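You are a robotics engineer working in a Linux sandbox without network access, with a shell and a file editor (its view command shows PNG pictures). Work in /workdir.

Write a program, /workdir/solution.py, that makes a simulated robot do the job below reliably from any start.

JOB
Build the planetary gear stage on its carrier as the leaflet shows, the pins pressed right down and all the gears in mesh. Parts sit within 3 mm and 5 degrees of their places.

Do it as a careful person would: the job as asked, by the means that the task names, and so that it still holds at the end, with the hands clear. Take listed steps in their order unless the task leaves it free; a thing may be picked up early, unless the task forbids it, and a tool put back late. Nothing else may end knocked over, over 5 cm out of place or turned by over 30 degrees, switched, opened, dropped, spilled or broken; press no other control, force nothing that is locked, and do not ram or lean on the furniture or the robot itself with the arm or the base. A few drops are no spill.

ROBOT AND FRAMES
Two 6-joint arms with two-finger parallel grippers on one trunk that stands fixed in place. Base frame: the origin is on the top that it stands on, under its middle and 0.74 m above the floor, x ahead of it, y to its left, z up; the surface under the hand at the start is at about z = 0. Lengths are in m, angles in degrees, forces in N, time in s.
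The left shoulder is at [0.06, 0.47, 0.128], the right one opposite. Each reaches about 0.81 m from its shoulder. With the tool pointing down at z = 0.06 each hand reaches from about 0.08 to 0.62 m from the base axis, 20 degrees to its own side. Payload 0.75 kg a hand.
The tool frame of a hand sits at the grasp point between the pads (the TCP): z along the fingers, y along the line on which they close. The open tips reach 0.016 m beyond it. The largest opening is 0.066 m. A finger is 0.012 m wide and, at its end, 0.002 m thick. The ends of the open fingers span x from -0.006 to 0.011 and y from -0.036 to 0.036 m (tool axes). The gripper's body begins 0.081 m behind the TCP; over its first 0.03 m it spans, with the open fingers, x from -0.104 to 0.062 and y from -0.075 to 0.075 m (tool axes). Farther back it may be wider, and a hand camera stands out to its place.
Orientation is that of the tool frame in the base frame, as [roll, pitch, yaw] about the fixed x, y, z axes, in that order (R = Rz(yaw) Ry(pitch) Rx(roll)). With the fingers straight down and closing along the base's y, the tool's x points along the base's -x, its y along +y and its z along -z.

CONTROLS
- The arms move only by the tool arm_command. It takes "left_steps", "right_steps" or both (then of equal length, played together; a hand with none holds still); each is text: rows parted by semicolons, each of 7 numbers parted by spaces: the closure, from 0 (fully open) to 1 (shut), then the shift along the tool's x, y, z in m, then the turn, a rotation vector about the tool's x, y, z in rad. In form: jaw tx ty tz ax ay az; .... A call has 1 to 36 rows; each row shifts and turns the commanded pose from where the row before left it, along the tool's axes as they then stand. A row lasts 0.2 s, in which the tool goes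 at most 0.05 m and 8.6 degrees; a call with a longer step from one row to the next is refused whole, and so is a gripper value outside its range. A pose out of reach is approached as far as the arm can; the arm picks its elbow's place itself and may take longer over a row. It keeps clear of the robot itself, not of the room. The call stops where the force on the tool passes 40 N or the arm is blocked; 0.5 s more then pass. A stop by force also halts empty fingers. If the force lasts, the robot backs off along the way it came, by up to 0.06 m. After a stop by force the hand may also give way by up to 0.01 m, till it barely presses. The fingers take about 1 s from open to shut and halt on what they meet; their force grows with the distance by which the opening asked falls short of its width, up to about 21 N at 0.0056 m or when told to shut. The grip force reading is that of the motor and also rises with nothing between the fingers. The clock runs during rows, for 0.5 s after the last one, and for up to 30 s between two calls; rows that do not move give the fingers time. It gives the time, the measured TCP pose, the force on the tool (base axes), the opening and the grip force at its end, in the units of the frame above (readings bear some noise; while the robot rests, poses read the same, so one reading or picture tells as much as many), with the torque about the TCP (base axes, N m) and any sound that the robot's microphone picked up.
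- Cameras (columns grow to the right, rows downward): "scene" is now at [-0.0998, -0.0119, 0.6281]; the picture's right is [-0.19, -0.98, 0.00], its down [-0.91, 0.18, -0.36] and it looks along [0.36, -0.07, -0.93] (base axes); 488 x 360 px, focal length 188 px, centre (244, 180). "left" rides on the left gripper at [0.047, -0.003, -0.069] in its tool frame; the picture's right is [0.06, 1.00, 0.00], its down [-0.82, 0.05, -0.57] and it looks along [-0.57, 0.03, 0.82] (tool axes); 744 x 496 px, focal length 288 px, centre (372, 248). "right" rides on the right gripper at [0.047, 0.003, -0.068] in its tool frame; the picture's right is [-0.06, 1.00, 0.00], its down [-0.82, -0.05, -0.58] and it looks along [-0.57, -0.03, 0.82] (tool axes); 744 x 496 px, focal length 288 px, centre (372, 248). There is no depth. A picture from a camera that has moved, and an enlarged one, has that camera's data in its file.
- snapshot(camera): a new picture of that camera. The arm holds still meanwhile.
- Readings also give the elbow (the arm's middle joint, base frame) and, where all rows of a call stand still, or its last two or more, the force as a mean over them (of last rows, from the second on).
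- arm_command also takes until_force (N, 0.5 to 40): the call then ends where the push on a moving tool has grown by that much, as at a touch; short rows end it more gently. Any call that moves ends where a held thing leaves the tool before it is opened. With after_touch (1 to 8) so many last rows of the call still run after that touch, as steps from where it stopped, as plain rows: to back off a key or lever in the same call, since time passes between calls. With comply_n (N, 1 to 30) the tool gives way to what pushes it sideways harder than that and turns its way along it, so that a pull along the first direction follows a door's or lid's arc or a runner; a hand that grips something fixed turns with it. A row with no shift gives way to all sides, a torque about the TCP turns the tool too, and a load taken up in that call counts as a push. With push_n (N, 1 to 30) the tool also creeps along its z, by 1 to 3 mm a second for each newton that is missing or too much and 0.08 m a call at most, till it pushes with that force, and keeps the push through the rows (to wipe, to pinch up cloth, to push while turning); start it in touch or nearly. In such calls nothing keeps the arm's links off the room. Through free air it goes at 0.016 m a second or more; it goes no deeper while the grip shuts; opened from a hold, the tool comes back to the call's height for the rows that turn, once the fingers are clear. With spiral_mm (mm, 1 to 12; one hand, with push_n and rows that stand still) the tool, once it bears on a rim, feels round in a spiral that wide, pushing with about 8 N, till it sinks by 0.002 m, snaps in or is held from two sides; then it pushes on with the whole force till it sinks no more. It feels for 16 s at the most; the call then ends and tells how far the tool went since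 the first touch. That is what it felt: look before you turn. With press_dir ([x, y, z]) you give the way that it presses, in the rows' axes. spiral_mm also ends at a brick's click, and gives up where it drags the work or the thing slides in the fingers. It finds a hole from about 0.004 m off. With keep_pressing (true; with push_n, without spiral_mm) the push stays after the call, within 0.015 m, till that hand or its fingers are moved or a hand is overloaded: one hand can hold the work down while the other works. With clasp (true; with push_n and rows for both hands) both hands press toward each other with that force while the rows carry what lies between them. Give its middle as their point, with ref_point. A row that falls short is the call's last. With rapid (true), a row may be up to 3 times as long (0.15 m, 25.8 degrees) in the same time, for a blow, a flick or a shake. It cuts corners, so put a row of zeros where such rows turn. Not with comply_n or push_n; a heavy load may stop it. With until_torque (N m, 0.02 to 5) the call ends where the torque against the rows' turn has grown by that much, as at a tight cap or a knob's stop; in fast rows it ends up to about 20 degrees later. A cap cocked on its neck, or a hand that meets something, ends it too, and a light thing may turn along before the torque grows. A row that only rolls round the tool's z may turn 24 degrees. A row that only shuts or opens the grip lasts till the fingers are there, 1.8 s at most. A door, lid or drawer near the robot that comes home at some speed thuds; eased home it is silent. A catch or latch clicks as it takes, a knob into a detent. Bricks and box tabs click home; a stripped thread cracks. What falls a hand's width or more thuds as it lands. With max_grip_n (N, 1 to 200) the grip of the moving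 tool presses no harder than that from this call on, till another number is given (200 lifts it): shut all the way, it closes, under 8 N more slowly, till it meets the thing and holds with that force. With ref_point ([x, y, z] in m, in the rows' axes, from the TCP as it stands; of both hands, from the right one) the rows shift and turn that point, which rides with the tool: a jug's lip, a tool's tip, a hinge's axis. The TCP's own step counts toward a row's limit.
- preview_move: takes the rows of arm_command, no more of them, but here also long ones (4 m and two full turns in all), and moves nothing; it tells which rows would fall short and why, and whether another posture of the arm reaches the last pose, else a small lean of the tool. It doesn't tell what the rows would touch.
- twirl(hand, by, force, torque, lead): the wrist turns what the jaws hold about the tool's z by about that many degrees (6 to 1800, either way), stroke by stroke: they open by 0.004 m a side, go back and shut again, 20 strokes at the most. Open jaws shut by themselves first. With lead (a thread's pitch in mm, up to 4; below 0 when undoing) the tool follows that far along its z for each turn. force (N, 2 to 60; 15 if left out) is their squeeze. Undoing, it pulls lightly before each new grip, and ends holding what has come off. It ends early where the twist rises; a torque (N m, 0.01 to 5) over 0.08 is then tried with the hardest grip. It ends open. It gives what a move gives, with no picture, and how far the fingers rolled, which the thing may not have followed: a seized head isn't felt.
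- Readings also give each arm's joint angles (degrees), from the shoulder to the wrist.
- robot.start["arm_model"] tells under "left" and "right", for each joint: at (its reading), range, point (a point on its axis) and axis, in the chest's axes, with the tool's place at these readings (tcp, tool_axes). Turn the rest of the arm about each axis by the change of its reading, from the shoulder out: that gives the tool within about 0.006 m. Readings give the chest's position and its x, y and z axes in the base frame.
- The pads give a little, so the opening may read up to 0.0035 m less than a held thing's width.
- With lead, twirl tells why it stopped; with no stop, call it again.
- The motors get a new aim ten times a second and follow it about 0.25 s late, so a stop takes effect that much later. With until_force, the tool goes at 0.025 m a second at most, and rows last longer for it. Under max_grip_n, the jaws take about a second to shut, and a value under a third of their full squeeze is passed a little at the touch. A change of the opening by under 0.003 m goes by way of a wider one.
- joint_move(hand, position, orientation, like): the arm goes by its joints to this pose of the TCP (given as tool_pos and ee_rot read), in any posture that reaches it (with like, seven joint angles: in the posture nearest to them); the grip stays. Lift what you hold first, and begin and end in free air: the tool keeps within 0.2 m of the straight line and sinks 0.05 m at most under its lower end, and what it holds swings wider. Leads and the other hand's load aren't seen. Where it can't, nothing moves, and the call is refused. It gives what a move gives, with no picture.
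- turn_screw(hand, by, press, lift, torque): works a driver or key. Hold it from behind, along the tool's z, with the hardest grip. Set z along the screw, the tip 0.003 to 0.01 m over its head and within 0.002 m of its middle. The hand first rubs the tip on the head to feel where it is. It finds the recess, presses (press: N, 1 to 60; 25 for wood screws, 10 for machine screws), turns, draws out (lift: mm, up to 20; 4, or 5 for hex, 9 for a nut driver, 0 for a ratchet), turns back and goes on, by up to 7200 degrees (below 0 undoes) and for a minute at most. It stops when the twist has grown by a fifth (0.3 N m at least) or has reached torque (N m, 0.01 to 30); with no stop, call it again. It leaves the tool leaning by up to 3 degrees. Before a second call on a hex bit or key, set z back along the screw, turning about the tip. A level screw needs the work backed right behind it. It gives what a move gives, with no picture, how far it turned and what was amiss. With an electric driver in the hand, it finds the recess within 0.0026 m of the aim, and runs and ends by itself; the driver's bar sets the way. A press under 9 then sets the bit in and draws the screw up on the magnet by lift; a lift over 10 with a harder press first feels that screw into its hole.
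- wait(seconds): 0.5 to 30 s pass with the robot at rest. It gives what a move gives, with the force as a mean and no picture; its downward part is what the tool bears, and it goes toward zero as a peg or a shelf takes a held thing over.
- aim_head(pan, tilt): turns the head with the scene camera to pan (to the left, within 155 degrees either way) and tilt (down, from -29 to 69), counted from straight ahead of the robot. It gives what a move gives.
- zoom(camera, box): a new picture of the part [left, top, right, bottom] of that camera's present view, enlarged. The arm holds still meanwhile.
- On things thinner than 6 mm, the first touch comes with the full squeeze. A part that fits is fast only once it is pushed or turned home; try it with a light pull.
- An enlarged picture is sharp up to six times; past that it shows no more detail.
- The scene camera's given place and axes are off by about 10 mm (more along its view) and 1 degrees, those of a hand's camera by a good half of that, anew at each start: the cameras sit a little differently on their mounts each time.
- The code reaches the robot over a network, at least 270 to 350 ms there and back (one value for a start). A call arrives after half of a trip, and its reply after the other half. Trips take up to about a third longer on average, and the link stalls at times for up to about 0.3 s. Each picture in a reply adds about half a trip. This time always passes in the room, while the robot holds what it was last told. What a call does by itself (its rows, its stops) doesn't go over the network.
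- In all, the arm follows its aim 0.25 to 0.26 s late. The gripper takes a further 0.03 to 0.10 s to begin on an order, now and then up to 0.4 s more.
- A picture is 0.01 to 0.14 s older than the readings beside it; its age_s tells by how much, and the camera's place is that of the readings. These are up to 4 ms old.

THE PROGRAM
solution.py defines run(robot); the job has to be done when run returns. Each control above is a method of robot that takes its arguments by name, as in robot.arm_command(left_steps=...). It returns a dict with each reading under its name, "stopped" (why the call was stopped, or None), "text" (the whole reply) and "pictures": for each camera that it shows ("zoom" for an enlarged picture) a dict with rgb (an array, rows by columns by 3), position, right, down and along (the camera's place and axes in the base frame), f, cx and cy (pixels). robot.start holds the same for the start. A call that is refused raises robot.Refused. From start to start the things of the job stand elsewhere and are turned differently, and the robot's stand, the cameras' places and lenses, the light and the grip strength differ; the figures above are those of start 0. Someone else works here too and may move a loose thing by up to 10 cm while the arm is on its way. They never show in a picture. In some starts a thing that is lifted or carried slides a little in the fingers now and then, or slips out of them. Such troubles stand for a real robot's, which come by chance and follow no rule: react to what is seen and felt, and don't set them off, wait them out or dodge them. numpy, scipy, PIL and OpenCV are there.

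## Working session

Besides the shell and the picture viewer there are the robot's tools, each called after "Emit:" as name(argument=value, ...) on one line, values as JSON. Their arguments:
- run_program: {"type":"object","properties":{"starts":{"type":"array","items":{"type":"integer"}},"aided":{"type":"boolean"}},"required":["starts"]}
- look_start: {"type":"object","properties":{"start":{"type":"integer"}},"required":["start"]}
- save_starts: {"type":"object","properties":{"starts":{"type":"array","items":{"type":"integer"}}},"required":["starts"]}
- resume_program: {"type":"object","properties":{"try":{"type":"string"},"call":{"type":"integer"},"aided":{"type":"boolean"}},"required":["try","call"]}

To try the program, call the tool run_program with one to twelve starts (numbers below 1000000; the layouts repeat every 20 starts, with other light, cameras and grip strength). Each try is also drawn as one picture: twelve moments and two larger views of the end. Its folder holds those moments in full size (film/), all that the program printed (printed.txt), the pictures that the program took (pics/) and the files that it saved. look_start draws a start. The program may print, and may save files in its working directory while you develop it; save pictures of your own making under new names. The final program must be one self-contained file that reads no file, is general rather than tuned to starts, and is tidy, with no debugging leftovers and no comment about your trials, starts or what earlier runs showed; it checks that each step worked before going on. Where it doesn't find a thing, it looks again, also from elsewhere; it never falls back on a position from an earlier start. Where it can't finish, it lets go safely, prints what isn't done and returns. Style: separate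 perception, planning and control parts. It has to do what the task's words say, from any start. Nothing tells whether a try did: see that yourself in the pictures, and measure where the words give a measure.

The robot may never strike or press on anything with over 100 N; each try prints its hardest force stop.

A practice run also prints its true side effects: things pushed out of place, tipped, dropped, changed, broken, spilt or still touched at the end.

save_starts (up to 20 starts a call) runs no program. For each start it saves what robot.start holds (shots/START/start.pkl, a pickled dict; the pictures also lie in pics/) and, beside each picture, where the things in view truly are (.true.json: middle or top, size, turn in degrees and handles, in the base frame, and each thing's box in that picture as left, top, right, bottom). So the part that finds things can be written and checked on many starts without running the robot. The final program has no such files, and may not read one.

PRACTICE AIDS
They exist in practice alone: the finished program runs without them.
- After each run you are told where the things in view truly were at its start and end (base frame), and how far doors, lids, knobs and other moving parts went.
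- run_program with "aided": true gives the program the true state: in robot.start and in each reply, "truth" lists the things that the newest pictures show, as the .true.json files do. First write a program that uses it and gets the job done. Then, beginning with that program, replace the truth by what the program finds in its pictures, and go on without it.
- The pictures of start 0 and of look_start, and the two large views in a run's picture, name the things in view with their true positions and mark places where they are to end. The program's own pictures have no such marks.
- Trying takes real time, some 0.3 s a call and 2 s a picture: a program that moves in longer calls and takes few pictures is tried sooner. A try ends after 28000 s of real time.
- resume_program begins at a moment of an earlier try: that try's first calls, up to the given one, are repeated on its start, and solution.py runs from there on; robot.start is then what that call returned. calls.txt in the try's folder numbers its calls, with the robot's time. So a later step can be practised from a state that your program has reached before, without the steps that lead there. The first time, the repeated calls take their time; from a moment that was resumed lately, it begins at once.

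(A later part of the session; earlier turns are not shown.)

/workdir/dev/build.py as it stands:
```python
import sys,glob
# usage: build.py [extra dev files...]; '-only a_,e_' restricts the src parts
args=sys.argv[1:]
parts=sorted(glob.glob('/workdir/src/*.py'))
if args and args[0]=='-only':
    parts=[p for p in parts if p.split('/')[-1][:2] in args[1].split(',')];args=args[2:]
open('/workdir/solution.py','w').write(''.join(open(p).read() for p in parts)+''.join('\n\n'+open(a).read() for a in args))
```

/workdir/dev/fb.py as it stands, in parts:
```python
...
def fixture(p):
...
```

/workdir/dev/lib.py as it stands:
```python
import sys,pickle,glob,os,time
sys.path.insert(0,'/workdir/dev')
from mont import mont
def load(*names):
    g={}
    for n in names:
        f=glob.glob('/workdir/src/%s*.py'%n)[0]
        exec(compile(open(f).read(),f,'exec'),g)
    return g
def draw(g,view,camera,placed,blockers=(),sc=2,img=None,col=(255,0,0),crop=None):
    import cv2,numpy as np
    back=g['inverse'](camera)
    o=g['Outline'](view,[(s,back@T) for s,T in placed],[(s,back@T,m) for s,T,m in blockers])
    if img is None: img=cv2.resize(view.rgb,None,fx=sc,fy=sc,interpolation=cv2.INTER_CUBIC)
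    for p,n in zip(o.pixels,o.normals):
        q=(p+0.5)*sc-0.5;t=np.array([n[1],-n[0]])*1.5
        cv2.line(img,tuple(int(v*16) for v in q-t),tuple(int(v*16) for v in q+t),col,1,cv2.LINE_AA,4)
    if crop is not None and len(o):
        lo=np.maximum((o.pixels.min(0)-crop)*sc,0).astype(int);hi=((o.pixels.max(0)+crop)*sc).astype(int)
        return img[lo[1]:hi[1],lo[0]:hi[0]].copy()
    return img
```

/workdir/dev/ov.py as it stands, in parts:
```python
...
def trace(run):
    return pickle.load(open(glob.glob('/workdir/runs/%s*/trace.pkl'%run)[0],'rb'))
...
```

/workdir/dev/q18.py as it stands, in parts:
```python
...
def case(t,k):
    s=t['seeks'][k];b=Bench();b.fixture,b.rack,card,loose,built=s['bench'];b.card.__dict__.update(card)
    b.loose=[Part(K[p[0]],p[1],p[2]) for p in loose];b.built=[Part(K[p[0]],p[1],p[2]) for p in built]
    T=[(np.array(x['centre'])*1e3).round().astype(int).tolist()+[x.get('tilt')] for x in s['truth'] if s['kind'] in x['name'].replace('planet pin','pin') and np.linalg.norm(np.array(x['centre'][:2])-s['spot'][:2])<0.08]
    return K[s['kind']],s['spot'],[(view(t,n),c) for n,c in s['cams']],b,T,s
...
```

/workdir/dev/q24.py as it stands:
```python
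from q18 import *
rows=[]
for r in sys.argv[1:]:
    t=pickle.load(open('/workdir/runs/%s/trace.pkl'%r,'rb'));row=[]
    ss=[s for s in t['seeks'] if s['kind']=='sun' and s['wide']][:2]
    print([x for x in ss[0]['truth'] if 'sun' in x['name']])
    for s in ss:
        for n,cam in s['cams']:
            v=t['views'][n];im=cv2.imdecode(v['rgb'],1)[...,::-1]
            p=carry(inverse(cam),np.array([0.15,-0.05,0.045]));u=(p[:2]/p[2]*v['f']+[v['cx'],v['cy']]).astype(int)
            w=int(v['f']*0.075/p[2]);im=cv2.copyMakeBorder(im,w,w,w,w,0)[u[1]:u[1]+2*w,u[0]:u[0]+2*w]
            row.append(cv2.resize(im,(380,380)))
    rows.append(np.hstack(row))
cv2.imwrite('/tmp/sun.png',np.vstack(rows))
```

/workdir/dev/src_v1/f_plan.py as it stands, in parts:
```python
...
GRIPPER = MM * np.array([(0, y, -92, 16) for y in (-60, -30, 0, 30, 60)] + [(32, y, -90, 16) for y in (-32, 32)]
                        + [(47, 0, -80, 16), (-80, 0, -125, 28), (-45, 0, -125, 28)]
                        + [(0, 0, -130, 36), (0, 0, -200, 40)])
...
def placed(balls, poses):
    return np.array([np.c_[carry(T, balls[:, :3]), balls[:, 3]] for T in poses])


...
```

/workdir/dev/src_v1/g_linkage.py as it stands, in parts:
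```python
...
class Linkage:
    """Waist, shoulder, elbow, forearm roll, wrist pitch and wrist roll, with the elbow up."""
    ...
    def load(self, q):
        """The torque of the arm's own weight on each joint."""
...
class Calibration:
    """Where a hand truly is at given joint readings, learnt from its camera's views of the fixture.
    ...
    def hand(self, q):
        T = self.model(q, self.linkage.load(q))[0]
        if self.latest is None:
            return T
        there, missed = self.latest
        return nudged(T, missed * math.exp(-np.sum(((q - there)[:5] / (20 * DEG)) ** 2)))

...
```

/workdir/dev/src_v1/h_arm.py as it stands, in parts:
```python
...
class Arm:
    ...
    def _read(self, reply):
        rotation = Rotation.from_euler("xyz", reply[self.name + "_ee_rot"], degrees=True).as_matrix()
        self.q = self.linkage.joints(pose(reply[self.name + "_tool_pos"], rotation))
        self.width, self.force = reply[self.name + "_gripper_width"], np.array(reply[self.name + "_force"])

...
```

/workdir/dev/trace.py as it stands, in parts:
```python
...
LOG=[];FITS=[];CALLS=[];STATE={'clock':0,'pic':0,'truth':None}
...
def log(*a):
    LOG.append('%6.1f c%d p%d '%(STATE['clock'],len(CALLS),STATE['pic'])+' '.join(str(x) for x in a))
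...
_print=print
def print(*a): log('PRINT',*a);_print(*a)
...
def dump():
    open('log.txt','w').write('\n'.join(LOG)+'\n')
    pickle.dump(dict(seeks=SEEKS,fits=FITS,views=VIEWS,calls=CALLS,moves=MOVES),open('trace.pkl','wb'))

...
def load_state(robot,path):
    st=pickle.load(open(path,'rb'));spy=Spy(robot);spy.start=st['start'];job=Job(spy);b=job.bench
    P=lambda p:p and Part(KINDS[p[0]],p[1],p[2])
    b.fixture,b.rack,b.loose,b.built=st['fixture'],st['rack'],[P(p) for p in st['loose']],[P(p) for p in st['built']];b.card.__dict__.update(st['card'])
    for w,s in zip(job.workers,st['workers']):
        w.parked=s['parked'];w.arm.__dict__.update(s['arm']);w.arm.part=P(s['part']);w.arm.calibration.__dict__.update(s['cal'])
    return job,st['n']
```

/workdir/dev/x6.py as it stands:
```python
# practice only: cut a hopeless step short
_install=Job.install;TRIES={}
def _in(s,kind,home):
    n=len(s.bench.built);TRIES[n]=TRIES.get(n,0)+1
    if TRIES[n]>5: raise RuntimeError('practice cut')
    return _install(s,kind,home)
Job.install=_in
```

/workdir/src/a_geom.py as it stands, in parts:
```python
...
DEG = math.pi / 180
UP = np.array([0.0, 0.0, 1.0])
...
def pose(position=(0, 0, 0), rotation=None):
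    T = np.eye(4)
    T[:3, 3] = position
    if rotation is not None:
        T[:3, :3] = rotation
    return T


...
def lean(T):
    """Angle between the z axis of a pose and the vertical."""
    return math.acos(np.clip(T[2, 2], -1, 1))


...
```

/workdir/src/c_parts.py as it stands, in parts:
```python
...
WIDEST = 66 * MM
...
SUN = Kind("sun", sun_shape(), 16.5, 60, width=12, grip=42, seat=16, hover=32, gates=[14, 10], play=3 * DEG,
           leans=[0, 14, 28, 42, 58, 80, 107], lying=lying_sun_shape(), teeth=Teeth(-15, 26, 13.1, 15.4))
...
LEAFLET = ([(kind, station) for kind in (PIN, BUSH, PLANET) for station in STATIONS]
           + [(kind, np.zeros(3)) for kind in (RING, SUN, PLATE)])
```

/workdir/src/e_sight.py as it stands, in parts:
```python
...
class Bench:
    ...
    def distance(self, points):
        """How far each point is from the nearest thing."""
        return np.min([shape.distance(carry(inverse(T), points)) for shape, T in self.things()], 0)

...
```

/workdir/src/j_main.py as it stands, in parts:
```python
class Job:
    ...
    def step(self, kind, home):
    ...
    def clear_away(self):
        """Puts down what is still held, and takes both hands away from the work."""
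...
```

```bash
cd /workdir; cat dev/x2.py; echo ------; cat dev/x4.py; echo -----; grep -E "CKPT|PRACTICE" runs/025_start117/log.txt | tail -5; awk '/PRACTICE DROP .?sun/{f=1} f' runs/025_start117/log.txt | head -14 | sed 's/array//g; s/  */ /g; s/[()]//g' | cut -c1-130; ls runs/025_start117
```

```text
def run(robot):
    t0=time.time();rng=np.random.default_rng(int(abs(robot.start['left_tool_pos'][0])*1e4));DATA=[]
    try:
        job=Job(Spy(robot));b=job.bench
        b.survey(job.overview());plan=stage_plan(b.fixture)
        for n in(0,3,4,10,6,1,11,9):
            kind,home=plan[n]
            try:
                w=job.fetch(kind,home);arm=w.arm
                goal=raised(job.planner.choose_place(arm,home),kind.hover);route=job.planner.route(arm,goal,12*MM)
                arm_drop(arm,int(rng.uniform(0.3,0.9)*len(route)));arm.follow(route);STATE['drop']=None
                lost=(arm.hand@arm.grip)[:3,3];arm.part=None;arm.set_fingers(WIDEST);at=lost*[1,1,0]
                log('LOST',kind.name,lost*1e3)
                for h,turn,z in((0.15,0,1.0),(0.11,30,2.0),(0.11,-30,2.0)):
                    w.travel(job.planner.viewpoint(arm,at,h,turn*DEG),30*MM);w.eye.look(at,z)
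                    tt=[t for t in truth_near(at,0.3) if kind.name in t[0].replace('planet pin','pin')]
                    tt=sorted(tt,key=lambda t:np.linalg.norm(np.array(t[1][:2])-at[:2]))
                    if tt: at=np.array(tt[0][1])
                    log('DROP',kind.name,tt[:1])
                    DATA.append(dict(kind=kind.name,view=w.eye.view.n,camera=arm.camera,hand=arm.hand,lost=lost,truth=STATE['truth'],loose=[(p.kind.name,p.T,p.rest) for p in b.loose],fixture=b.fixture,rack=b.rack,card=b.card.__dict__))
            except Trouble as t:
                log('skip',t)
                for w in job.workers: w.arm.part=None;w.arm.set_fingers(WIDEST)
    except Exception: log(traceback.format_exc());print(LOG[-1][-150:])
    pickle.dump(DATA,open('data.pkl','wb'));dump();print('real %.0f'%(time.time()-t0))
------
def run(robot):
    t0=time.time();rng=np.random.default_rng(int(abs(robot.start['left_tool_pos'][0])*1e4)+1)
    STATE['plan']={int(n):round(rng.uniform(0.15,0.9),2) for n in (rng.integers(1,3),3,rng.integers(4,6))};STATE['press']=0
    _print(STATE['plan'])
    _step=Job.step
    Job.step=lambda s,k,h: _step(s,k,h) if k in (PIN,BUSH) else None
    try: _run(Spy(robot))
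    except Exception: log(traceback.format_exc());_print(LOG[-1][-250:])
    dump();_print('real %.0f'%(time.time()-t0))
-----
 466.9 c207 p57 PRACTICE DROP planet 0.75
 561.2 c250 p71 CKPT 9 call 250
 591.8 c263 p73 PRACTICE DROP ring 0.38
 682.5 c314 p88 CKPT 10 call 314
 709.4 c324 p90 PRACTICE DROP sun 0.88
 709.4 c324 p90 PRACTICE DROP sun 0.88
 716.4 c325 p90 STOPPED practice drop: the held thing left the tool
 716.4 c325 p90 travel TROUBLE the right arm was stopped on its way
 716.4 c325 p90 install TROUBLE the right arm was stopped on its way
 716.4 c325 p90 PRINT Trying again: the right arm was stopped on its way.
 718.1 c326 p90 set_fingers -> 0.0 -> 0.0
 721.2 c328 p90 set_fingers -> 32.0 -> 32.0
 723.5 c329 p90 release -> [148.22, -48.53, 58.9 ], 'lean 0.3'
 723.5 c329 p90 install 'sun', [149.46, -50.03, 16. ]
 726.6 c330 p90 travel -> 'right', [-0.24, -0.36, -1.83, 0.46, -0.27, 0.16], 'q', [ 76., -9., 81., 1., 109., -4.]
 734.7 c339 p97 fit#390 v78 stand 0.88 n116 [ 0.76 1.41 -8.81 0.11 1.52 0.74]
 734.7 c339 p97 survey -> ['plate', [265.0, 300.0]]
 734.7 c339 p97 strange_spots -> []
 734.7 c339 p97 look_for 'sun', [148.15, -48.68, 0. ], True
calls.txt
ckpt0.pkl
ckpt1.pkl
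ckpt10.pkl
ckpt2.pkl
ckpt3.pkl
ckpt4.pkl
ckpt5.pkl
ckpt6.pkl
ckpt7.pkl
ckpt8.pkl
ckpt9.pkl
film
film.png
log.txt
pics
printed.txt
solution.py
trace.pkl
```

```bash
cd /workdir; cat > dev/x7.py <<'EOF'
# practice only: go on after a drop of the sun in an earlier try
def run(robot):
    t0=time.time();job,n=load_state(robot,'/workdir/runs/025_start117/ckpt10.pkl');b=job.bench
    b.loose=[p for p in b.loose if p.kind is not SUN];b.lost_at=np.array([0.148,-0.0486,0])
    for w in job.workers:
        w.arm._read(robot.start);w.arm.lead=np.zeros(6);w.arm.closure=float(np.clip(1-w.arm.width/WIDEST,0,1));w.parked=False
    try:
        for kind,spot in LEAFLET[n:]: job.step(kind,b.fixture@pose(spot+UP*kind.seat))
        job.clear_away()
    except Exception: log(traceback.format_exc());_print(LOG[-1][-250:])
    dump();_print('real %.0f'%(time.time()-t0))
EOF
python3 dev/build.py dev/trace.py dev/x7.py; sed -n 327,331p runs/025_start117/calls.txt | cut -c1-100
```

```text
327 719.3 s arm_command
328 721.2 s arm_command
329 723.5 s arm_command
330 726.6 s arm_command
331 733.1 s arm_command
```

Emit:
resume_program(try="025_start117", call=329, aided=true)

```text
start 117: the program ran to its end; ended at 1095 s after 120 calls; force stops 0; side effects: none; picture: runs/026_start117/film.png
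truly, at the start (base frame, m): flanged bronze bush middle [0.098, 0.135, 0.008], turned -112.0 degrees; planet gear middle [0.18, -0.157, 0.007], turned -102.0 degrees; flanged bronze bush middle [0.149, 0.249, 0.008], turned -54.0 degrees; planet gear middle [0.046, -0.249, 0.007], turned -107.0 degrees; flanged bronze bush middle [0.082, 0.3, 0.008], turned -72.0 degrees; planet gear middle [0.143, -0.256, 0.007], turned -108.0 degrees; sun gear shaft middle [0.215, -0.389, 0.036], turned -90.0 degrees; carrier plate middle [0.271, 0.308, 0.01], turned -32.0 degrees; ring gear middle [0.218, 0.122, 0.007], turned -98.0 degrees; planet pin middle [0.215, -0.251, 0.024], turned -90.0 degrees; planet pin middle [0.215, -0.293, 0.024], turned -90.0 degrees; planet pin middle [0.215, -0.335, 0.024], turned -90.0 degrees; steel parts dish middle [0.495, 0.43, 0.021], turned -90.0 degrees; gear stage leaflet middle [0.455, -0.012, 0.133], turned -105.0 degrees
truly, at the end (base frame, m): planet gear middle [0.133, -0.079, 0.035], turned -75.0 degrees; planet gear middle [0.183, -0.05, 0.035], turned -132.0 degrees; planet gear middle [0.134, -0.021, 0.035], turned -114.0 degrees; sun gear shaft middle [0.15, -0.05, 0.046], turned -117.0 degrees; carrier plate middle [0.158, -0.05, 0.053], turned -90.0 degrees; ring gear middle [0.149, -0.049, 0.035], turned -79.0 degrees; planet pin middle [0.133, -0.079, 0.034], turned -67.0 degrees; planet pin middle [0.134, -0.021, 0.034], turned -59.0 degrees; planet pin middle [0.183, -0.05, 0.034], turned -60.0 degrees; steel parts dish middle [0.495, 0.43, 0.021], turned -90.0 degrees; paint brush middle [0.515, -0.51, 0.008], turned -76.0 degrees
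Trying again: no loose sun is found.
real 761
```

```bash
cd /workdir; python3 dev/build.py dev/trace.py dev/x3.py dev/x6.py; python3 -c "import ast;ast.parse(open('solution.py').read())"
```

```text
(no output)
```

Emit:
run_program(starts=[107,109,112,114], aided=true)

```text
start 107: the program ran to its end; ended at 1358 s after 480 calls; force stops 0; side effects: none; picture: runs/027_start107/film.png
truly, at the start (base frame, m): flanged bronze bush middle [0.1, 0.144, 0.008], turned -95.0 degrees; planet gear middle [0.135, -0.174, 0.007], turned -86.0 degrees; flanged bronze bush middle [0.023, 0.096, 0.008], turned -66.0 degrees; planet gear middle [0.014, -0.239, 0.007], turned -97.0 degrees; flanged bronze bush middle [0.065, 0.288, 0.008], turned -109.0 degrees; planet gear middle [0.01, -0.318, 0.007], turned -88.0 degrees; sun gear shaft middle [0.215, -0.389, 0.036], turned -90.0 degrees; carrier plate middle [0.218, 0.34, 0.01], turned -47.0 degrees; ring gear middle [0.217, 0.159, 0.007], turned -81.0 degrees; planet pin middle [0.215, -0.251, 0.024], turned -90.0 degrees; planet pin middle [0.215, -0.293, 0.024], turned -90.0 degrees; planet pin middle [0.215, -0.335, 0.024], turned -90.0 degrees; gear stage leaflet middle [0.465, 0.016, 0.133], turned -100.0 degrees; paint brush middle [0.515, -0.51, 0.008], turned -76.0 degrees
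truly, at the end (base frame, m): flanged bronze bush middle [0.134, -0.022, 0.034], turned -95.0 degrees; planet gear middle [0.134, -0.022, 0.035], turned -81.0 degrees; flanged bronze bush middle [0.133, -0.079, 0.034], turned -64.0 degrees; planet gear middle [0.183, -0.05, 0.035], turned -118.0 degrees; flanged bronze bush middle [0.183, -0.05, 0.034], turned -94.0 degrees; planet gear middle [0.133, -0.079, 0.035], turned -117.0 degrees; sun gear shaft middle [0.154, -0.075, 0.047], turned -94.0 degrees; carrier plate middle [0.218, 0.34, 0.01], turned -47.0 degrees; ring gear middle [0.15, -0.05, 0.035], turned -60.0 degrees; planet pin middle [0.133, -0.079, 0.034], turned -80.0 degrees; planet pin middle [0.133, -0.021, 0.034], turned -60.0 degrees; planet pin middle [0.183, -0.05, 0.034], turned -50.0 degrees; steel parts dish middle [0.495, 0.43, 0.021], turned -90.0 degrees; paint brush middle [0.515, -0.51, 0.008], turned -76.0 degrees
{2: 0.46, 5: 0.85, 6: 0.27, 9: 0.57, 10: 0.77}
Trying again: the right arm was stopped on its way.
Trying again: the left arm was stopped on its way.
Trying again: the right arm was stopped on its way.
Trying again: the left arm was stopped on its way.
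Trying again: the right arm was stopped on its way.
Trying again: no loose sun is found.
Trying again: no loose sun is found.
Trying again: no loose sun is found.
Trying again: no loose sun is found.
ep
    return self.install(kind, home)
           ~~~~~~~~~~~~^^^^^^^^^^^^
  File "solution.py", line 2215, in _in
    if TRIES[n]>5: raise RuntimeError('practice cut')
                   ^^^^^^^^^^^^^^^^^^^^^^^^^^^^^^^^^^
RuntimeError: practice cut

real 2981

start 109: the program ran to its end; ended at 1274 s after 546 calls; force stops 0; side effects: none; picture: runs/027_start109/film.png
truly, at the start (base frame, m): flanged bronze bush middle [0.08, 0.224, 0.008], turned -81.0 degrees; planet gear middle [0.229, -0.064, 0.007], turned -97.0 degrees; flanged bronze bush middle [0.018, 0.3, 0.008], turned -105.0 degrees; planet gear middle [0.059, -0.105, 0.007], turned -66.0 degrees; flanged bronze bush middle [-0.041, 0.259, 0.008], turned -121.0 degrees; planet gear middle [0.099, -0.308, 0.007], turned -95.0 degrees; sun gear shaft middle [0.215, -0.289, 0.036], turned -90.0 degrees; carrier plate middle [0.247, 0.436, 0.01], turned -42.0 degrees; ring gear middle [0.195, 0.241, 0.007], turned -107.0 degrees; gear stage leaflet middle [0.456, 0.087, 0.133], turned -92.0 degrees; paint brush middle [0.515, -0.41, 0.008], turned -76.0 degrees
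truly, at the end (base frame, m): flanged bronze bush middle [0.133, 0.079, 0.034], turned -71.0 degrees; planet gear middle [0.134, 0.021, 0.035], turned -78.0 degrees; planet gear middle [0.133, 0.079, 0.035], turned -96.0 degrees; planet gear middle [0.183, 0.05, 0.035], turned -115.0 degrees; sun gear shaft middle [0.15, 0.05, 0.046], turned 153.0 degrees; carrier plate middle [0.158, 0.05, 0.053], turned -90.0 degrees; ring gear middle [0.15, 0.051, 0.035], turned -58.0 degrees; planet pin middle [0.133, 0.021, 0.034], turned -76.0 degrees; planet pin middle [0.133, 0.079, 0.034], turned -67.0 degrees; planet pin middle [0.183, 0.05, 0.034], turned 113.0 degrees; steel parts dish middle [0.495, 0.53, 0.021], turned -90.0 degrees; paint brush middle [0.515, -0.41, 0.008], turned -76.0 degrees
{0: 0.38, 4: 0.63, 7: 0.52, 9: 0.43, 10: 0.37, 11: 0.36}
Trying again: the right arm was stopped on its way.
Trying again: the left arm was stopped on its way.
Trying again: the right arm was stopped on its way.
Trying again: the planet doesn't sit in its place.
Trying again: the left arm was stopped on its way.
Trying again: the right arm was stopped on its way.
Trying again: the left arm was stopped on its way.
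The gear stage is built.
real 1598

start 112: the program ran to its end; ended at 974 s after 449 calls; force stops 0; side effects: none; picture: runs/027_start112/film.png
truly, at the start (base frame, m): flanged bronze bush middle [0.117, 0.08, 0.008], turned -104.0 degrees; planet gear middle [-0.019, -0.151, 0.007], turned -71.0 degrees; flanged bronze bush middle [0.108, 0.226, 0.008], turned -64.0 degrees; planet gear middle [0.115, -0.283, 0.007], turned -109.0 degrees; flanged bronze bush middle [0.073, 0.292, 0.008], turned -93.0 degrees; planet gear middle [-0.007, -0.28, 0.007], turned -99.0 degrees; sun gear shaft middle [0.215, -0.389, 0.036], turned -90.0 degrees; carrier plate middle [0.191, 0.33, 0.01], turned -33.0 degrees; ring gear middle [0.221, 0.146, 0.007], turned -84.0 degrees; steel parts dish middle [0.495, 0.43, 0.021], turned -90.0 degrees; paint brush middle [0.515, -0.51, 0.008], turned -76.0 degrees
truly, at the end (base frame, m): planet gear middle [0.133, -0.021, 0.035], turned -97.0 degrees; planet gear middle [0.134, -0.079, 0.035], turned -98.0 degrees; flanged bronze bush middle [0.183, -0.05, 0.034], turned -82.0 degrees; planet gear middle [0.183, -0.049, 0.035], turned -134.0 degrees; sun gear shaft middle [0.15, -0.05, 0.046], turned -39.0 degrees; carrier plate middle [0.158, -0.05, 0.053], turned -90.0 degrees; ring gear middle [0.149, -0.049, 0.035], turned 26.0 degrees; planet pin middle [0.133, -0.079, 0.034], turned -60.0 degrees; planet pin middle [0.133, -0.021, 0.035], turned -116.0 degrees; planet pin middle [0.183, -0.05, 0.034], turned -52.0 degrees; steel parts dish middle [0.495, 0.43, 0.021], turned -90.0 degrees; paint brush middle [0.515, -0.51, 0.008], turned -76.0 degrees
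{1: 0.36, 6: 0.53, 9: 0.59, 11: 0.67}
Trying again: the right arm was stopped on its way.
Trying again: the right arm was stopped on its way.
Trying again: the left arm was stopped on its way.
Trying again: the left arm was stopped on its way.
The gear stage is built.
real 1268

start 114: the program ran to its end; ended at 1533 s after 636 calls; force stops 3, the hardest at 42 N; side effects: none; picture: runs/027_start114/film.png
truly, at the start (base frame, m): flanged bronze bush middle [0.041, 0.09, 0.008], turned -66.0 degrees; planet gear middle [0.143, -0.181, 0.007], turned -58.0 degrees; flanged bronze bush middle [0.062, 0.177, 0.008], turned -83.0 degrees; planet gear middle [0.074, -0.284, 0.007], turned -98.0 degrees; flanged bronze bush middle [-0.027, 0.12, 0.008], turned -66.0 degrees; planet gear middle [0.006, -0.304, 0.007], turned -72.0 degrees; sun gear shaft middle [0.215, -0.389, 0.036], turned -90.0 degrees; carrier plate middle [0.191, 0.342, 0.01], turned -70.0 degrees; ring gear middle [0.197, 0.131, 0.007], turned -104.0 degrees; planet pin middle [0.215, -0.251, 0.024], turned -90.0 degrees; planet pin middle [0.215, -0.293, 0.024], turned -90.0 degrees; planet pin middle [0.215, -0.335, 0.024], turned -90.0 degrees; gear stage leaflet middle [0.44, 0.022, 0.133], turned -81.0 degrees; paint brush middle [0.515, -0.51, 0.008], turned -76.0 degrees
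truly, at the end (base frame, m): planet gear middle [0.133, -0.078, 0.035], turned -65.0 degrees; planet gear middle [0.182, -0.05, 0.035], turned -101.0 degrees; flanged bronze bush middle [0.134, -0.021, 0.034], turned -32.0 degrees; planet gear middle [0.134, -0.021, 0.035], turned -62.0 degrees; sun gear shaft middle [0.12, -0.221, 0.014], turned 5.0 degrees; carrier plate middle [0.191, 0.342, 0.01], turned -70.0 degrees; ring gear middle [0.15, -0.049, 0.035], turned 9.0 degrees; planet pin middle [0.134, -0.021, 0.034], turned -60.0 degrees; steel parts dish middle [0.495, 0.43, 0.021], turned -90.0 degrees; paint brush middle [0.515, -0.51, 0.008], turned -76.0 degrees
{0: 0.46, 3: 0.83, 7: 0.9, 9: 0.87, 10: 0.53, 11: 0.8}
Trying again: the right arm was stopped on its way.
Trying again: the left arm was stopped on its way.
Trying again: the right arm was stopped on its way.
Trying again: the left arm was stopped on its way.
Trying again: the right arm was stopped on its way.
Trying again: the sun wasn't picked up.
Trying again: the sun wasn't picked up.
Trying again: the sun wasn't picked up.
Trying again: the sun wasn't picked up.
ep
    return self.install(kind, home)
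           ~~~~~~~~~~~~^^^^^^^^^^^^
  File "solution.py", line 2215, in _in
    if TRIES[n]>5: raise RuntimeError('practice cut')
                   ^^^^^^^^^^^^^^^^^^^^^^^^^^^^^^^^^^
RuntimeError: practice cut

real 1957
```

```bash
cd /workdir; awk '/PRACTICE DROP .?sun/{f=1} f' runs/027_start114/log.txt | sed -n 8,75p | grep -v -E "install|PRINT|stand 0" | sed 's/array//g; s/  */ /g; s/[()]//g; s/flanged bronze //g; s/planet pin/pin/g' | cut -c1-190
```

```text
1161.8 c483 p132 release -> [ 230.67, -164.82, 93.35], 'lean 0.4'
1164.3 c484 p132 travel -> 'right', [-0.4 , -0.93, 2.36, 0.55, -0.39, 0.03], 'q', [ 61., -8., 79., -3., 110., -2.]
1171.3 c493 p139 survey -> ['plate', [182.0, 338.0]]
1171.3 c493 p139 strange_spots -> [[0.409, -0.23]]
1171.3 c493 p139 look_for 'sun', [ 408.93, -229.94, 0. ], False
1179.6 c494 p139 set_fingers -> 66.0 -> 66.0
1188.7 c495 p139 travel -> 'right', [ 1.59, -0.23, 0.23, -0.17, -0.09, 0.07], 'q', [ 30., 12., 93., -3., 76., -66.]
1197.5 c497 p140 travel -> 'right', [-0.7 , 0.16, 0.14, 0.22, -0.08, 0.06], 'q', [ 32., 9., 98., -3., 75., -35.]
1197.5 c498 p141 look_for -> '0.14', [ 413.13, -224.08, 11.66], 'lean 104', ['sun gear shaft', [0.412, -0.228, 0.014], 107, [-0.016, 0.045]]
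1197.5 c498 p141 pick 'right', 'sun', [ 384.07, -224.81, 19.06], 'tilt 110'
1211.8 c499 p141 set_fingers -> 32.0 -> 31.9
1220.8 c500 p141 travel -> 'right', [ 0.47, -2.5 , -0.91, -0.29, 0.17, -0.01], 'q', [ 20., 13., 112., 42., 46., -2.]
1220.8 c501 p142 fit#561 v113 sun 0.67 n46 [ 1.1 -0.27 0.93 0.03 0.98 0.46]
1220.8 c501 p142 fit#562 v113 lying sun 0.34 n73 [ 0.06 1.03 1.54 -0.01 -0.77 -0.25]
1223.5 c503 p143 fit#563 v114 sun 0.78 n30 [-0.87 -0.31 0.7 -0.16 0.18 -1.16]
1223.5 c503 p143 fit#564 v114 lying sun 0.36 n63 [-0.35 -1.31 0.92 0.23 -0.58 1.58]
1229.3 c507 p143 poise -> False, [ 0.62, -0.32, -0. , 0.1 , -0.89, -0.85], 'h 3.7', {'tries': 4}
1231.4 c508 p143 set_fingers -> 0.0 -> 11.3
1233.6 c509 p143 pick -> [ 0.44 0. 3.3 -0.01 -0.84 0.45]
1233.6 c509 p143 set_down sun
1242.0 c510 p143 travel -> 'right', [ 0.46, 1.96, 0.51, 0.1 , -0.21, 0.07], 'q', [ 45., 13., 109., -3., 58., -3.]
1242.0 c511 p144 fit#565 v115 sun 0.47 n25 [-0.47 0.21 -1.21 0.23 -2. 0. ]
1242.0 c511 p144 fit#566 v115 sun 0.21 n78 [ 5.07 0.32 4.14 0.26 5.68 -0. ]
1242.0 c511 p144 fit#567 v115 sun 0.23 n85 [ 2.82 0.89 12.14 -0. 1.84 -0. ]
1242.0 c511 p144 fit#568 v115 sun 0.33 n50 [ 9.02 -1.4 -0.25 0.08 9.55 -0. ]
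1242.0 c511 p144 fit#569 v115 sun 0.34 n46 [ 2.06 0.37 -2.19 -0.4 -0.57 0. ]
1242.0 c511 p144 fit#570 v115 sun 0.55 n30 [ 1.8 0.33 -4.75 -0.38 -0.23 0. ]
1242.0 c511 p144 fit#571 v115 sun 0.59 n21 [ 1.1 0.27 -6.59 -0.42 -1.54 0. ]
1242.0 c511 p144 fit#572 v115 sun 0.00 n0 [0. 0. 0. 0. 0. 0.]
1242.0 c511 p144 fit#573 v115 sun 0.00 n0 [0. 0. 0. 0. 0. 0.]
1242.0 c511 p144 fit#574 v115 sun 0.00 n0 [0. 0. 0. 0. 0. 0.]
1242.0 c511 p144 fit#575 v115 sun 0.60 n21 [ 0.27 0.03 -0.3 -0.32 -0.34 -0. ]
1242.0 c511 p144 fit#576 v115 sun 0.60 n21 [ 0.04 0. -0.02 -0.21 -0.21 -0. ]
1242.0 c511 p144 _sight_grip -> 'foot', [ 299.34, -238.25, 60.77], 'lean 114.7'
1247.2 c513 p144 lower -> True, [-0.46, -0.34, -1.72, -0.16, 0.12, 0.08], [1.2, 0.7, 1.6]
1248.8 c514 p144 lower -> True, [-0.1 , 0.31, 0.01, 0.04, 0.04, 0.18], [0.7, 2.8, 6.2]
1250.2 c515 p144 lower -> True, [ 0.14, 0.55, 1.74, 0.26, -0.16, 0.05], [-0.1, 0.9, 8.5]
1251.9 c516 p144 lower -> True, [ 0.68, 1.21, 2.75, 0.32, -0.23, 0.04], [-0.9, 0.3, 11.2]
1254.7 c518 p144 set_fingers -> 32.0 -> 32.2
1256.9 c519 p144 release -> [ 299.64, -238.1 , 24.7 ], 'lean 106.6'
1256.9 c519 p144 set_down -> [ 299.64, -238.1 , 24.7 ], 106.61798673892307
1256.9 c519 p144 pick 'right', 'sun', [ 299.64, -238.1 , 24.7 ], 'tilt 110'
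1264.5 c520 p144 set_fingers -> 32.0 -> 32.2
1266.4 c521 p144 travel -> 'right', [ 0.28, -0.84, -0.7 , -0.02, -0.01, 0.14], 'q', [ 44., 9., 108., -2., 62., -3.]
1266.4 c522 p145 fit#577 v116 sun 0.43 n48 [-0.99 1.79 -0.34 0.16 0.03 0.91]
1266.4 c522 p145 fit#578 v116 lying sun 0.52 n72 [-1.35 2.52 0.35 -0.3 -0.12 -2.09]
1269.5 c524 p146 fit#579 v117 sun 0.67 n33 [ 0.67 0.25 -0.06 0.3 -0.24 0.37]
1269.5 c524 p146 fit#580 v117 lying sun 0.58 n59 [ 0.16 0.34 2.18 -0.33 0.18 -0.87]
1274.2 c527 p146 poise -> True, [ 0.34, -0.15, 0. , -0.05, -0.07, -0.01], 'h -0.5', {'tries': 4}
1275.9 c528 p146 set_fingers -> 0.0 -> 11.0
1278.2 c529 p146 pick -> [-0.3 0. -0.4 0.08 -0.09 0. ]
1278.2 c529 p146 set_down sun
1283.4 c530 p146 travel -> 'right', [ 0.53, 1.56, 1.41, 0.13, 0.21, -0.03], 'q', [ 77., -5., 133., -1., 51., -16.]
1283.4 c531 p147 fit#581 v118 sun 0.59 n26 [-0.01 -0.01 -0.48 -0.59 0.01 -0. ]
1283.4 c531 p147 fit#582 v118 sun 0.27 n80 [ 2.7 0.29 2.37 -0.42 4.57 -0. ]
1283.4 c531 p147 fit#583 v118 sun 0.29 n85 [ 2.7 0.31 1.84 -0.48 -0.18 0. ]
1283.4 c531 p147 fit#584 v118 sun 0.31 n57 [ 0.88 0.18 2.5 -0. 0.55 0. ]
1283.4 c531 p147 fit#585 v118 sun 0.46 n37 [-0.5 -0.17 2. -0.74 1.73 -0. ]
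1283.4 c531 p147 fit#586 v118 sun 0.59 n26 [ 0.05 -0. -0.57 -0.57 0.05 0. ]
1283.4 c531 p147 fit#587 v118 sun 0.64 n17 [-0.26 -0.05 -2.89 -0.4 0.37 0. ]
1283.4 c531 p147 fit#588 v118 sun 0.00 n0 [0. 0. 0. 0. 0. 0.]
1283.4 c531 p147 fit#589 v118 sun 0.00 n0 [0. 0. 0. 0. 0. 0.]
1283.4 c531 p147 fit#590 v118 sun 0.00 n0 [0. 0. 0. 0. 0. 0.]
1283.4 c531 p147 fit#591 v118 sun 0.64 n16 [ 0.22 0.03 -0.27 -0.23 -0.15 -0. ]
1283.4 c531 p147 fit#592 v118 sun 0.64 n16 [ 0.01 -0.01 0.02 -0.18 -0.12 -0. ]
1283.4 c531 p147 _sight_grip -> 'foot', [ 119.49, -246.73, 49.68], 'lean 106.9'
```

```bash
cd /workdir; awk '/PRACTICE DROP .?sun/{f=1} f' runs/027_start107/log.txt | grep -E "look_for|strange" | head -24 | sed 's/array//g; s/  */ /g; s/[()]//g; s/flanged bronze //g; s/planet pin/pin/g' | cut -c1-90; cd dev;  python3 q24.py 027_start107
```

```text
 823.7 c387 p117 strange_spots -> []
 823.7 c387 p117 look_for 'sun', [155.74, -50.77, 0. ], True
 845.0 c392 p119 look_for -> '-0.03', [175.11, -76.18, 55.23], 'lean 105', ['sun gear shaf
 845.0 c392 p119 look_for 'sun', [149.76, -50.3 , 0. ], True
 885.8 c397 p121 look_for -> '-0.00', [150.51, -82.91, 51.53], 'lean 105', ['bush', [0.133
 885.8 c397 p121 look_for 'sun', [150.51, -82.91, 0. ], False
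 928.4 c402 p123 look_for -> '-0.05', [145.77, -92.83, 53.25], 'lean 96', ['bush', [0.133,
 959.9 c412 p130 strange_spots -> []
 959.9 c412 p130 look_for 'sun', [155.74, -50.77, 0. ], True
 982.3 c418 p132 look_for -> '0.05', [184.28, -88.44, 58.07], 'lean 107', []
 982.3 c418 p132 look_for 'sun', [149.76, -50.3 , 0. ], True
1020.8 c423 p134 look_for -> '-0.01', [165.95, -71.9 , 46.81], 'lean 82', ['sun gear shaft
1020.8 c423 p134 look_for 'sun', [184.28, -88.44, 0. ], False
1064.5 c428 p136 look_for -> '-0.02', [180.64, -85.93, 43.7 ], 'lean 86', []
1096.5 c438 p143 strange_spots -> []
1096.5 c438 p143 look_for 'sun', [155.74, -50.77, 0. ], True
1116.4 c443 p145 look_for -> '-0.01', [174.81, -23.54, 56.31], 'lean 108', []
1116.4 c443 p145 look_for 'sun', [149.76, -50.3 , 0. ], True
1157.6 c448 p147 look_for -> '-0.02', [125.37, -59.06, 43.96], 'lean 108', ['bush', [0.133
1157.6 c448 p147 look_for 'sun', [174.81, -23.54, 0. ], False
1198.1 c453 p149 look_for -> '-0.08', [155.81, -36.13, 70.29], 'lean 54', ['ring gear', [0
1230.2 c463 p156 strange_spots -> []
1230.2 c463 p156 look_for 'sun', [155.74, -50.77, 0. ], True
1248.5 c468 p158 look_for -> '-0.06', [ 138.41, -106.85, 55.87], 'lean 104', []
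[{'name': 'sun gear shaft', 'centre': [0.154, -0.075, 0.047], 'size': [0.033, 0.033, 0.06], 'yaw': -94.0, 'tilt': 77, 'foot_top_z': [0.018, 0.076]}]
```

View /tmp/sun.png

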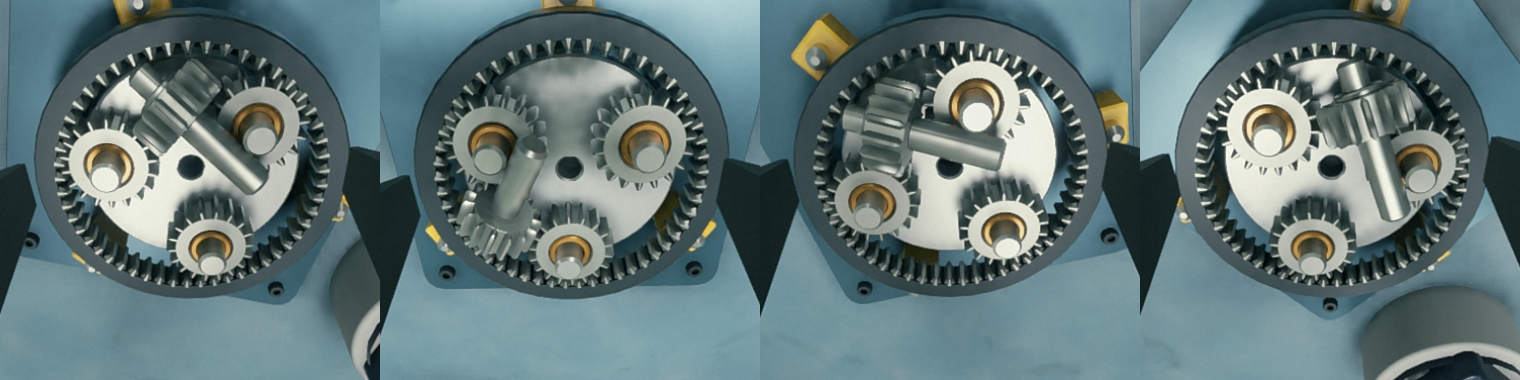

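```bash
cd /workdir; awk '{c=substr($2,2)+0; if(c>=531&&c<=590) print}' runs/027_start114/log.txt | grep -v -E "install|PRINT|stand 0|v118" | sed 's/array//g; s/  */ /g; s/[()]//g; s/flanged bronze //g; s/planet pin/pin/g' | cut -c1-200 | head -70
```

```text
1283.4 c531 p147 _sight_grip -> 'foot', [ 119.49, -246.73, 49.68], 'lean 106.9'
1288.6 c533 p147 lower -> True, [-0.33, -0.44, -0.8 , -0.01, -0.02, -0.03], [0.2, 0.9, 2.8]
1290.1 c534 p147 lower -> True, [-0.06, -0.15, -0.5 , -0.12, 0.05, 0.06], [-1.2, -0.6, 1.6]
1291.5 c535 p147 lower -> True, [-0. , -0.99, -0.61, -0.02, -0.06, -0.07], [0.5, 1.8, 3.1]
1293.0 c536 p147 lower -> True, [-0.14, -0.51, -0.4 , -0.13, 0.02, -0.09], [0.5, 0.3, 3.5]
1294.5 c537 p147 lower -> True, [ 0.14, 1.18, 2.65, 0.37, -0.07, -0. ], [-0.3, -3.1, 16.9]
1297.7 c539 p147 set_fingers -> 32.0 -> 32.2
1300.0 c540 p147 release -> [ 120.94, -246.97, 21.96], 'lean 106.9'
1300.0 c540 p147 set_down -> [ 120.94, -246.97, 21.96], 106.91811878178747
1300.0 c540 p147 pick 'right', 'sun', [ 120.94, -246.97, 21.96], 'tilt 68'
1303.8 c541 p147 set_fingers -> 32.0 -> 32.2
1307.4 c542 p147 travel -> 'right', [-0.48, -0. , -0.35, -0.03, 0.05, -0.07], 'q', [ 82., 20., 102., -9., 98., -9.]
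1307.4 c543 p148 fit#593 v119 sun 0.46 n94 [-1.54 -0.64 0.79 -0.3 -0.02 -0.17]
1307.4 c543 p148 fit#594 v119 lying sun 0.47 n97 [-0.68 -0.58 0.58 0.88 -0.09 -0.55]
1310.3 c545 p149 fit#595 v120 sun 0.42 n85 [-0.68 0.1 -0.21 -4.04 0.04 -0.09]
1310.3 c545 p149 fit#596 v120 lying sun 0.43 n91 [-0.01 -0.29 0.46 -1.29 0.01 -0.08]
1316.3 c549 p149 poise -> False, [-0.1 , 0.77, -0. , 0.15, -0.25, 0.45], 'h 7.0', {'tries': 4}
1317.9 c550 p149 set_fingers -> 0.0 -> 7.0
1319.5 c551 p149 STOPPED stopped in row 2 right hand: the held thing left the tool; the commanded pose is now the measured one
1319.5 c551 p149 TEXT ['stopped in row 2 right hand: the held thing left the tool; the commanded pose is now the measured one']
1321.2 c552 p149 set_fingers -> 32.0 -> 31.9
1323.5 c553 p149 release -> [ 121. , -246.78, 26.13], 'lean 107.9'
1323.5 c553 p149 pick TROUBLE the sun wasn't picked up
1326.9 c554 p149 travel -> 'right', [-0.75, -1.54, 1.72, 0.35, -0.13, -0.13], 'q', [ 82., -8., 80., -3., 110., -2.]
1335.6 c563 p156 survey -> ['plate', [181.0, 338.0]]
1335.6 c563 p156 strange_spots -> [[0.121, -0.223], [-0.061, -0.364]]
1335.6 c563 p156 look_for 'sun', [ 120.88, -223.24, 0. ], False
1344.1 c564 p156 set_fingers -> 66.0 -> 66.0
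1350.7 c565 p156 travel -> 'right', [ 0.57, 0.1 , 1.37, 0.4 , -0.06, -0.03], 'q', [ 79., -23., 132., -3., 72., 15.]
1355.3 c567 p157 travel -> 'right', [-1.63, 0.27, -1.29, -0.36, 0.14, 0.05], 'q', [ 85., -17., 127., -2., 71., 81.]
1355.3 c568 p158 look_for -> '0.16', [ 120.07, -218.46, 14.79], 'lean 108', ['sun gear shaft', [0.12, -0.22, 0.014], 107, [-0.015, 0.043]]
1355.3 c568 p158 pick 'right', 'sun', [ 119.59, -246.94, 24.19], 'tilt 68'
1369.9 c569 p158 set_fingers -> 32.0 -> 31.9
1375.8 c570 p158 travel -> 'right', [ 1.29, -0.86, -0.58, -0.09, -0.17, -0.07], 'q', [ 84., 20., 102., -12., 99., -4.]
1375.8 c571 p159 fit#598 v125 sun 0.43 n93 [-0.45 -2.12 -0.7 -1.94 -0.07 -0.73]
1375.8 c571 p159 fit#599 v125 lying sun 0.46 n95 [ 0.09 -1.13 0.38 1.2 0.09 0.63]
1378.8 c573 p160 fit#600 v126 sun 0.43 n85 [ 0.03 -0.57 -1. -2.07 -0.08 -0.73]
1378.8 c573 p160 fit#601 v126 lying sun 0.44 n91 [ 0.65 -0.97 -0.11 -0.51 -0.08 -0.59]
1381.9 c574 p160 STOPPED stopped in row 6 right hand: the force on the tool passed its limit at 42 N the readings are from after the stop; the commanded pose is now the measured one
1384.8 c576 p160 STOPPED stopped in row 2 right hand: the force on the tool passed its limit at 40 N the readings are from after the stop; the commanded pose is now the measured one
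1384.8 c576 p160 poise -> False, [-0.04, 0.6 , -0. , 0.81, -1.39, -1.05], 'h 12.4', {'tries': 4}
1386.5 c577 p160 set_fingers -> 0.0 -> 0.0
1389.4 c579 p160 set_fingers -> 32.0 -> 31.9
1391.7 c580 p160 release -> [ 123.01, -248.63, 23.94], 'lean 107.4'
1391.7 c580 p160 pick TROUBLE the sun wasn't picked up
1395.3 c581 p160 travel -> 'right', [-1.5 , -0.61, 2.33, 0.46, -0.13, 0.14], 'q', [ 85., -8., 79., -3., 110., -2.]
1403.9 c590 p167 survey -> ['plate', [182.0, 338.0]]
1403.9 c590 p167 strange_spots -> [[0.121, -0.223]]
1403.9 c590 p167 look_for 'sun', [ 120.52, -222.9 , 0. ], False
```

```bash
cd /workdir/dev; cat > q29.py <<'EOF'
from q18 import *
t=pickle.load(open('/workdir/runs/027_start114/trace.pkl','rb'));st=pickle.load(open('/workdir/runs/027_start114/ckpt10.pkl','rb'))
k=[k for k,s in enumerate(t['seeks']) if s['kind']=='sun'][1];kind,spot,S,b,T,s=case(t,k)
w=st['workers'][1];sh=np.array(st['start']['arm_model']['right']['point'][1])+st['start']['chest position']
L=Linkage(sh);C=Calibration(L);C.__dict__.update(w['cal'])
for m in t['moves']:
    if m['call'] in (545,546,547,548,549,573,574,575,576) or 544<=m['call']<=549:
        H=C.hand(m['q1']);B=placed(GRIPPER,[H])[0]
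        gaps=b.distance(B[:,:3])-B[:,3];i=gaps.argmin()
        print(m['call'],m['ok'],'hand',(H[:3,3]*1e3).round(),'x axis z %.2f'%H[2,0],'tilt %.0f'%(180-lean(H)/DEG),'ball',(GRIPPER[i]*1e3),'at',(B[i,:3]*1e3).round(),'gap %.1f'%(gaps[i]*1e3),'F',t['calls'][m['call']-1][2].get('right_force'))
EOF
python3 q29.py; cd ..; ls runs/027_start114/film
```

```text
544 True hand [ 121. -190.   28.] x axis z 0.61 tilt 38 ball [ -80.    0. -125.   28.] at [123. -50.  77.] gap 5.4 F [-0.3, 1.7, 4.2]
546 True hand [ 122. -190.   27.] x axis z 0.61 tilt 38 ball [ -80.    0. -125.   28.] at [123. -50.  76.] gap 4.7 F [-1.7, -11.7, 19.2]
547 True hand [ 122. -190.   27.] x axis z 0.61 tilt 38 ball [ -80.    0. -125.   28.] at [123. -50.  77.] gap 4.8 F [-1.2, -13.6, 22.0]
548 True hand [ 121. -190.   27.] x axis z 0.61 tilt 38 ball [ -80.    0. -125.   28.] at [123. -50.  76.] gap 4.8 F [-2.6, -17.4, 25.4]
549 True hand [ 121. -190.   27.] x axis z 0.62 tilt 38 ball [ -80.    0. -125.   28.] at [123. -50.  77.] gap 4.9 F [-3.4, -21.1, 30.8]
574 False hand [ 121. -189.   33.] x axis z 0.61 tilt 38 ball [ -80.    0. -125.   28.] at [111. -49.  83.] gap 13.9 F [0.0, 4.1, 2.6]
575 True hand [ 120. -189.   33.] x axis z 0.61 tilt 38 ball [ -80.    0. -125.   28.] at [111. -49.  83.] gap 13.7 F [-2.1, -21.3, 24.2]
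576 False hand [ 120. -189.   33.] x axis z 0.61 tilt 38 ball [ -80.    0. -125.   28.] at [111. -49.  82.] gap 13.5 F [-0.2, 3.8, 2.5]
00_0s.png
01_60s.png
02_98s.png
03_159s.png
04_252s.png
05_384s.png
06_536s.png
07_735s.png
08_912s.png
09_1128s.png
10_1300s.png
11_1533s.png
```

```bash
cd /workdir; python3 - <<'EOF'
import cv2,glob,numpy as np
out=[]
for f in ['runs/027_start114/film/10_1300s.png','runs/027_start114/film/02_98s.png','runs/027_start114/film/04_252s.png']:
    im=cv2.imread(f);print(im.shape);h,w=im.shape[:2]
    out.append(cv2.resize(im[int(.15*h):int(.7*h),int(.3*w):int(.85*w)],(520,384),interpolation=cv2.INTER_CUBIC))
cv2.imwrite('/tmp/g.png',(255*(np.hstack(out)/255.)**0.6).astype(np.uint8))
EOF
```

```text
(400, 640, 3)
(400, 640, 3)
(400, 640, 3)
```

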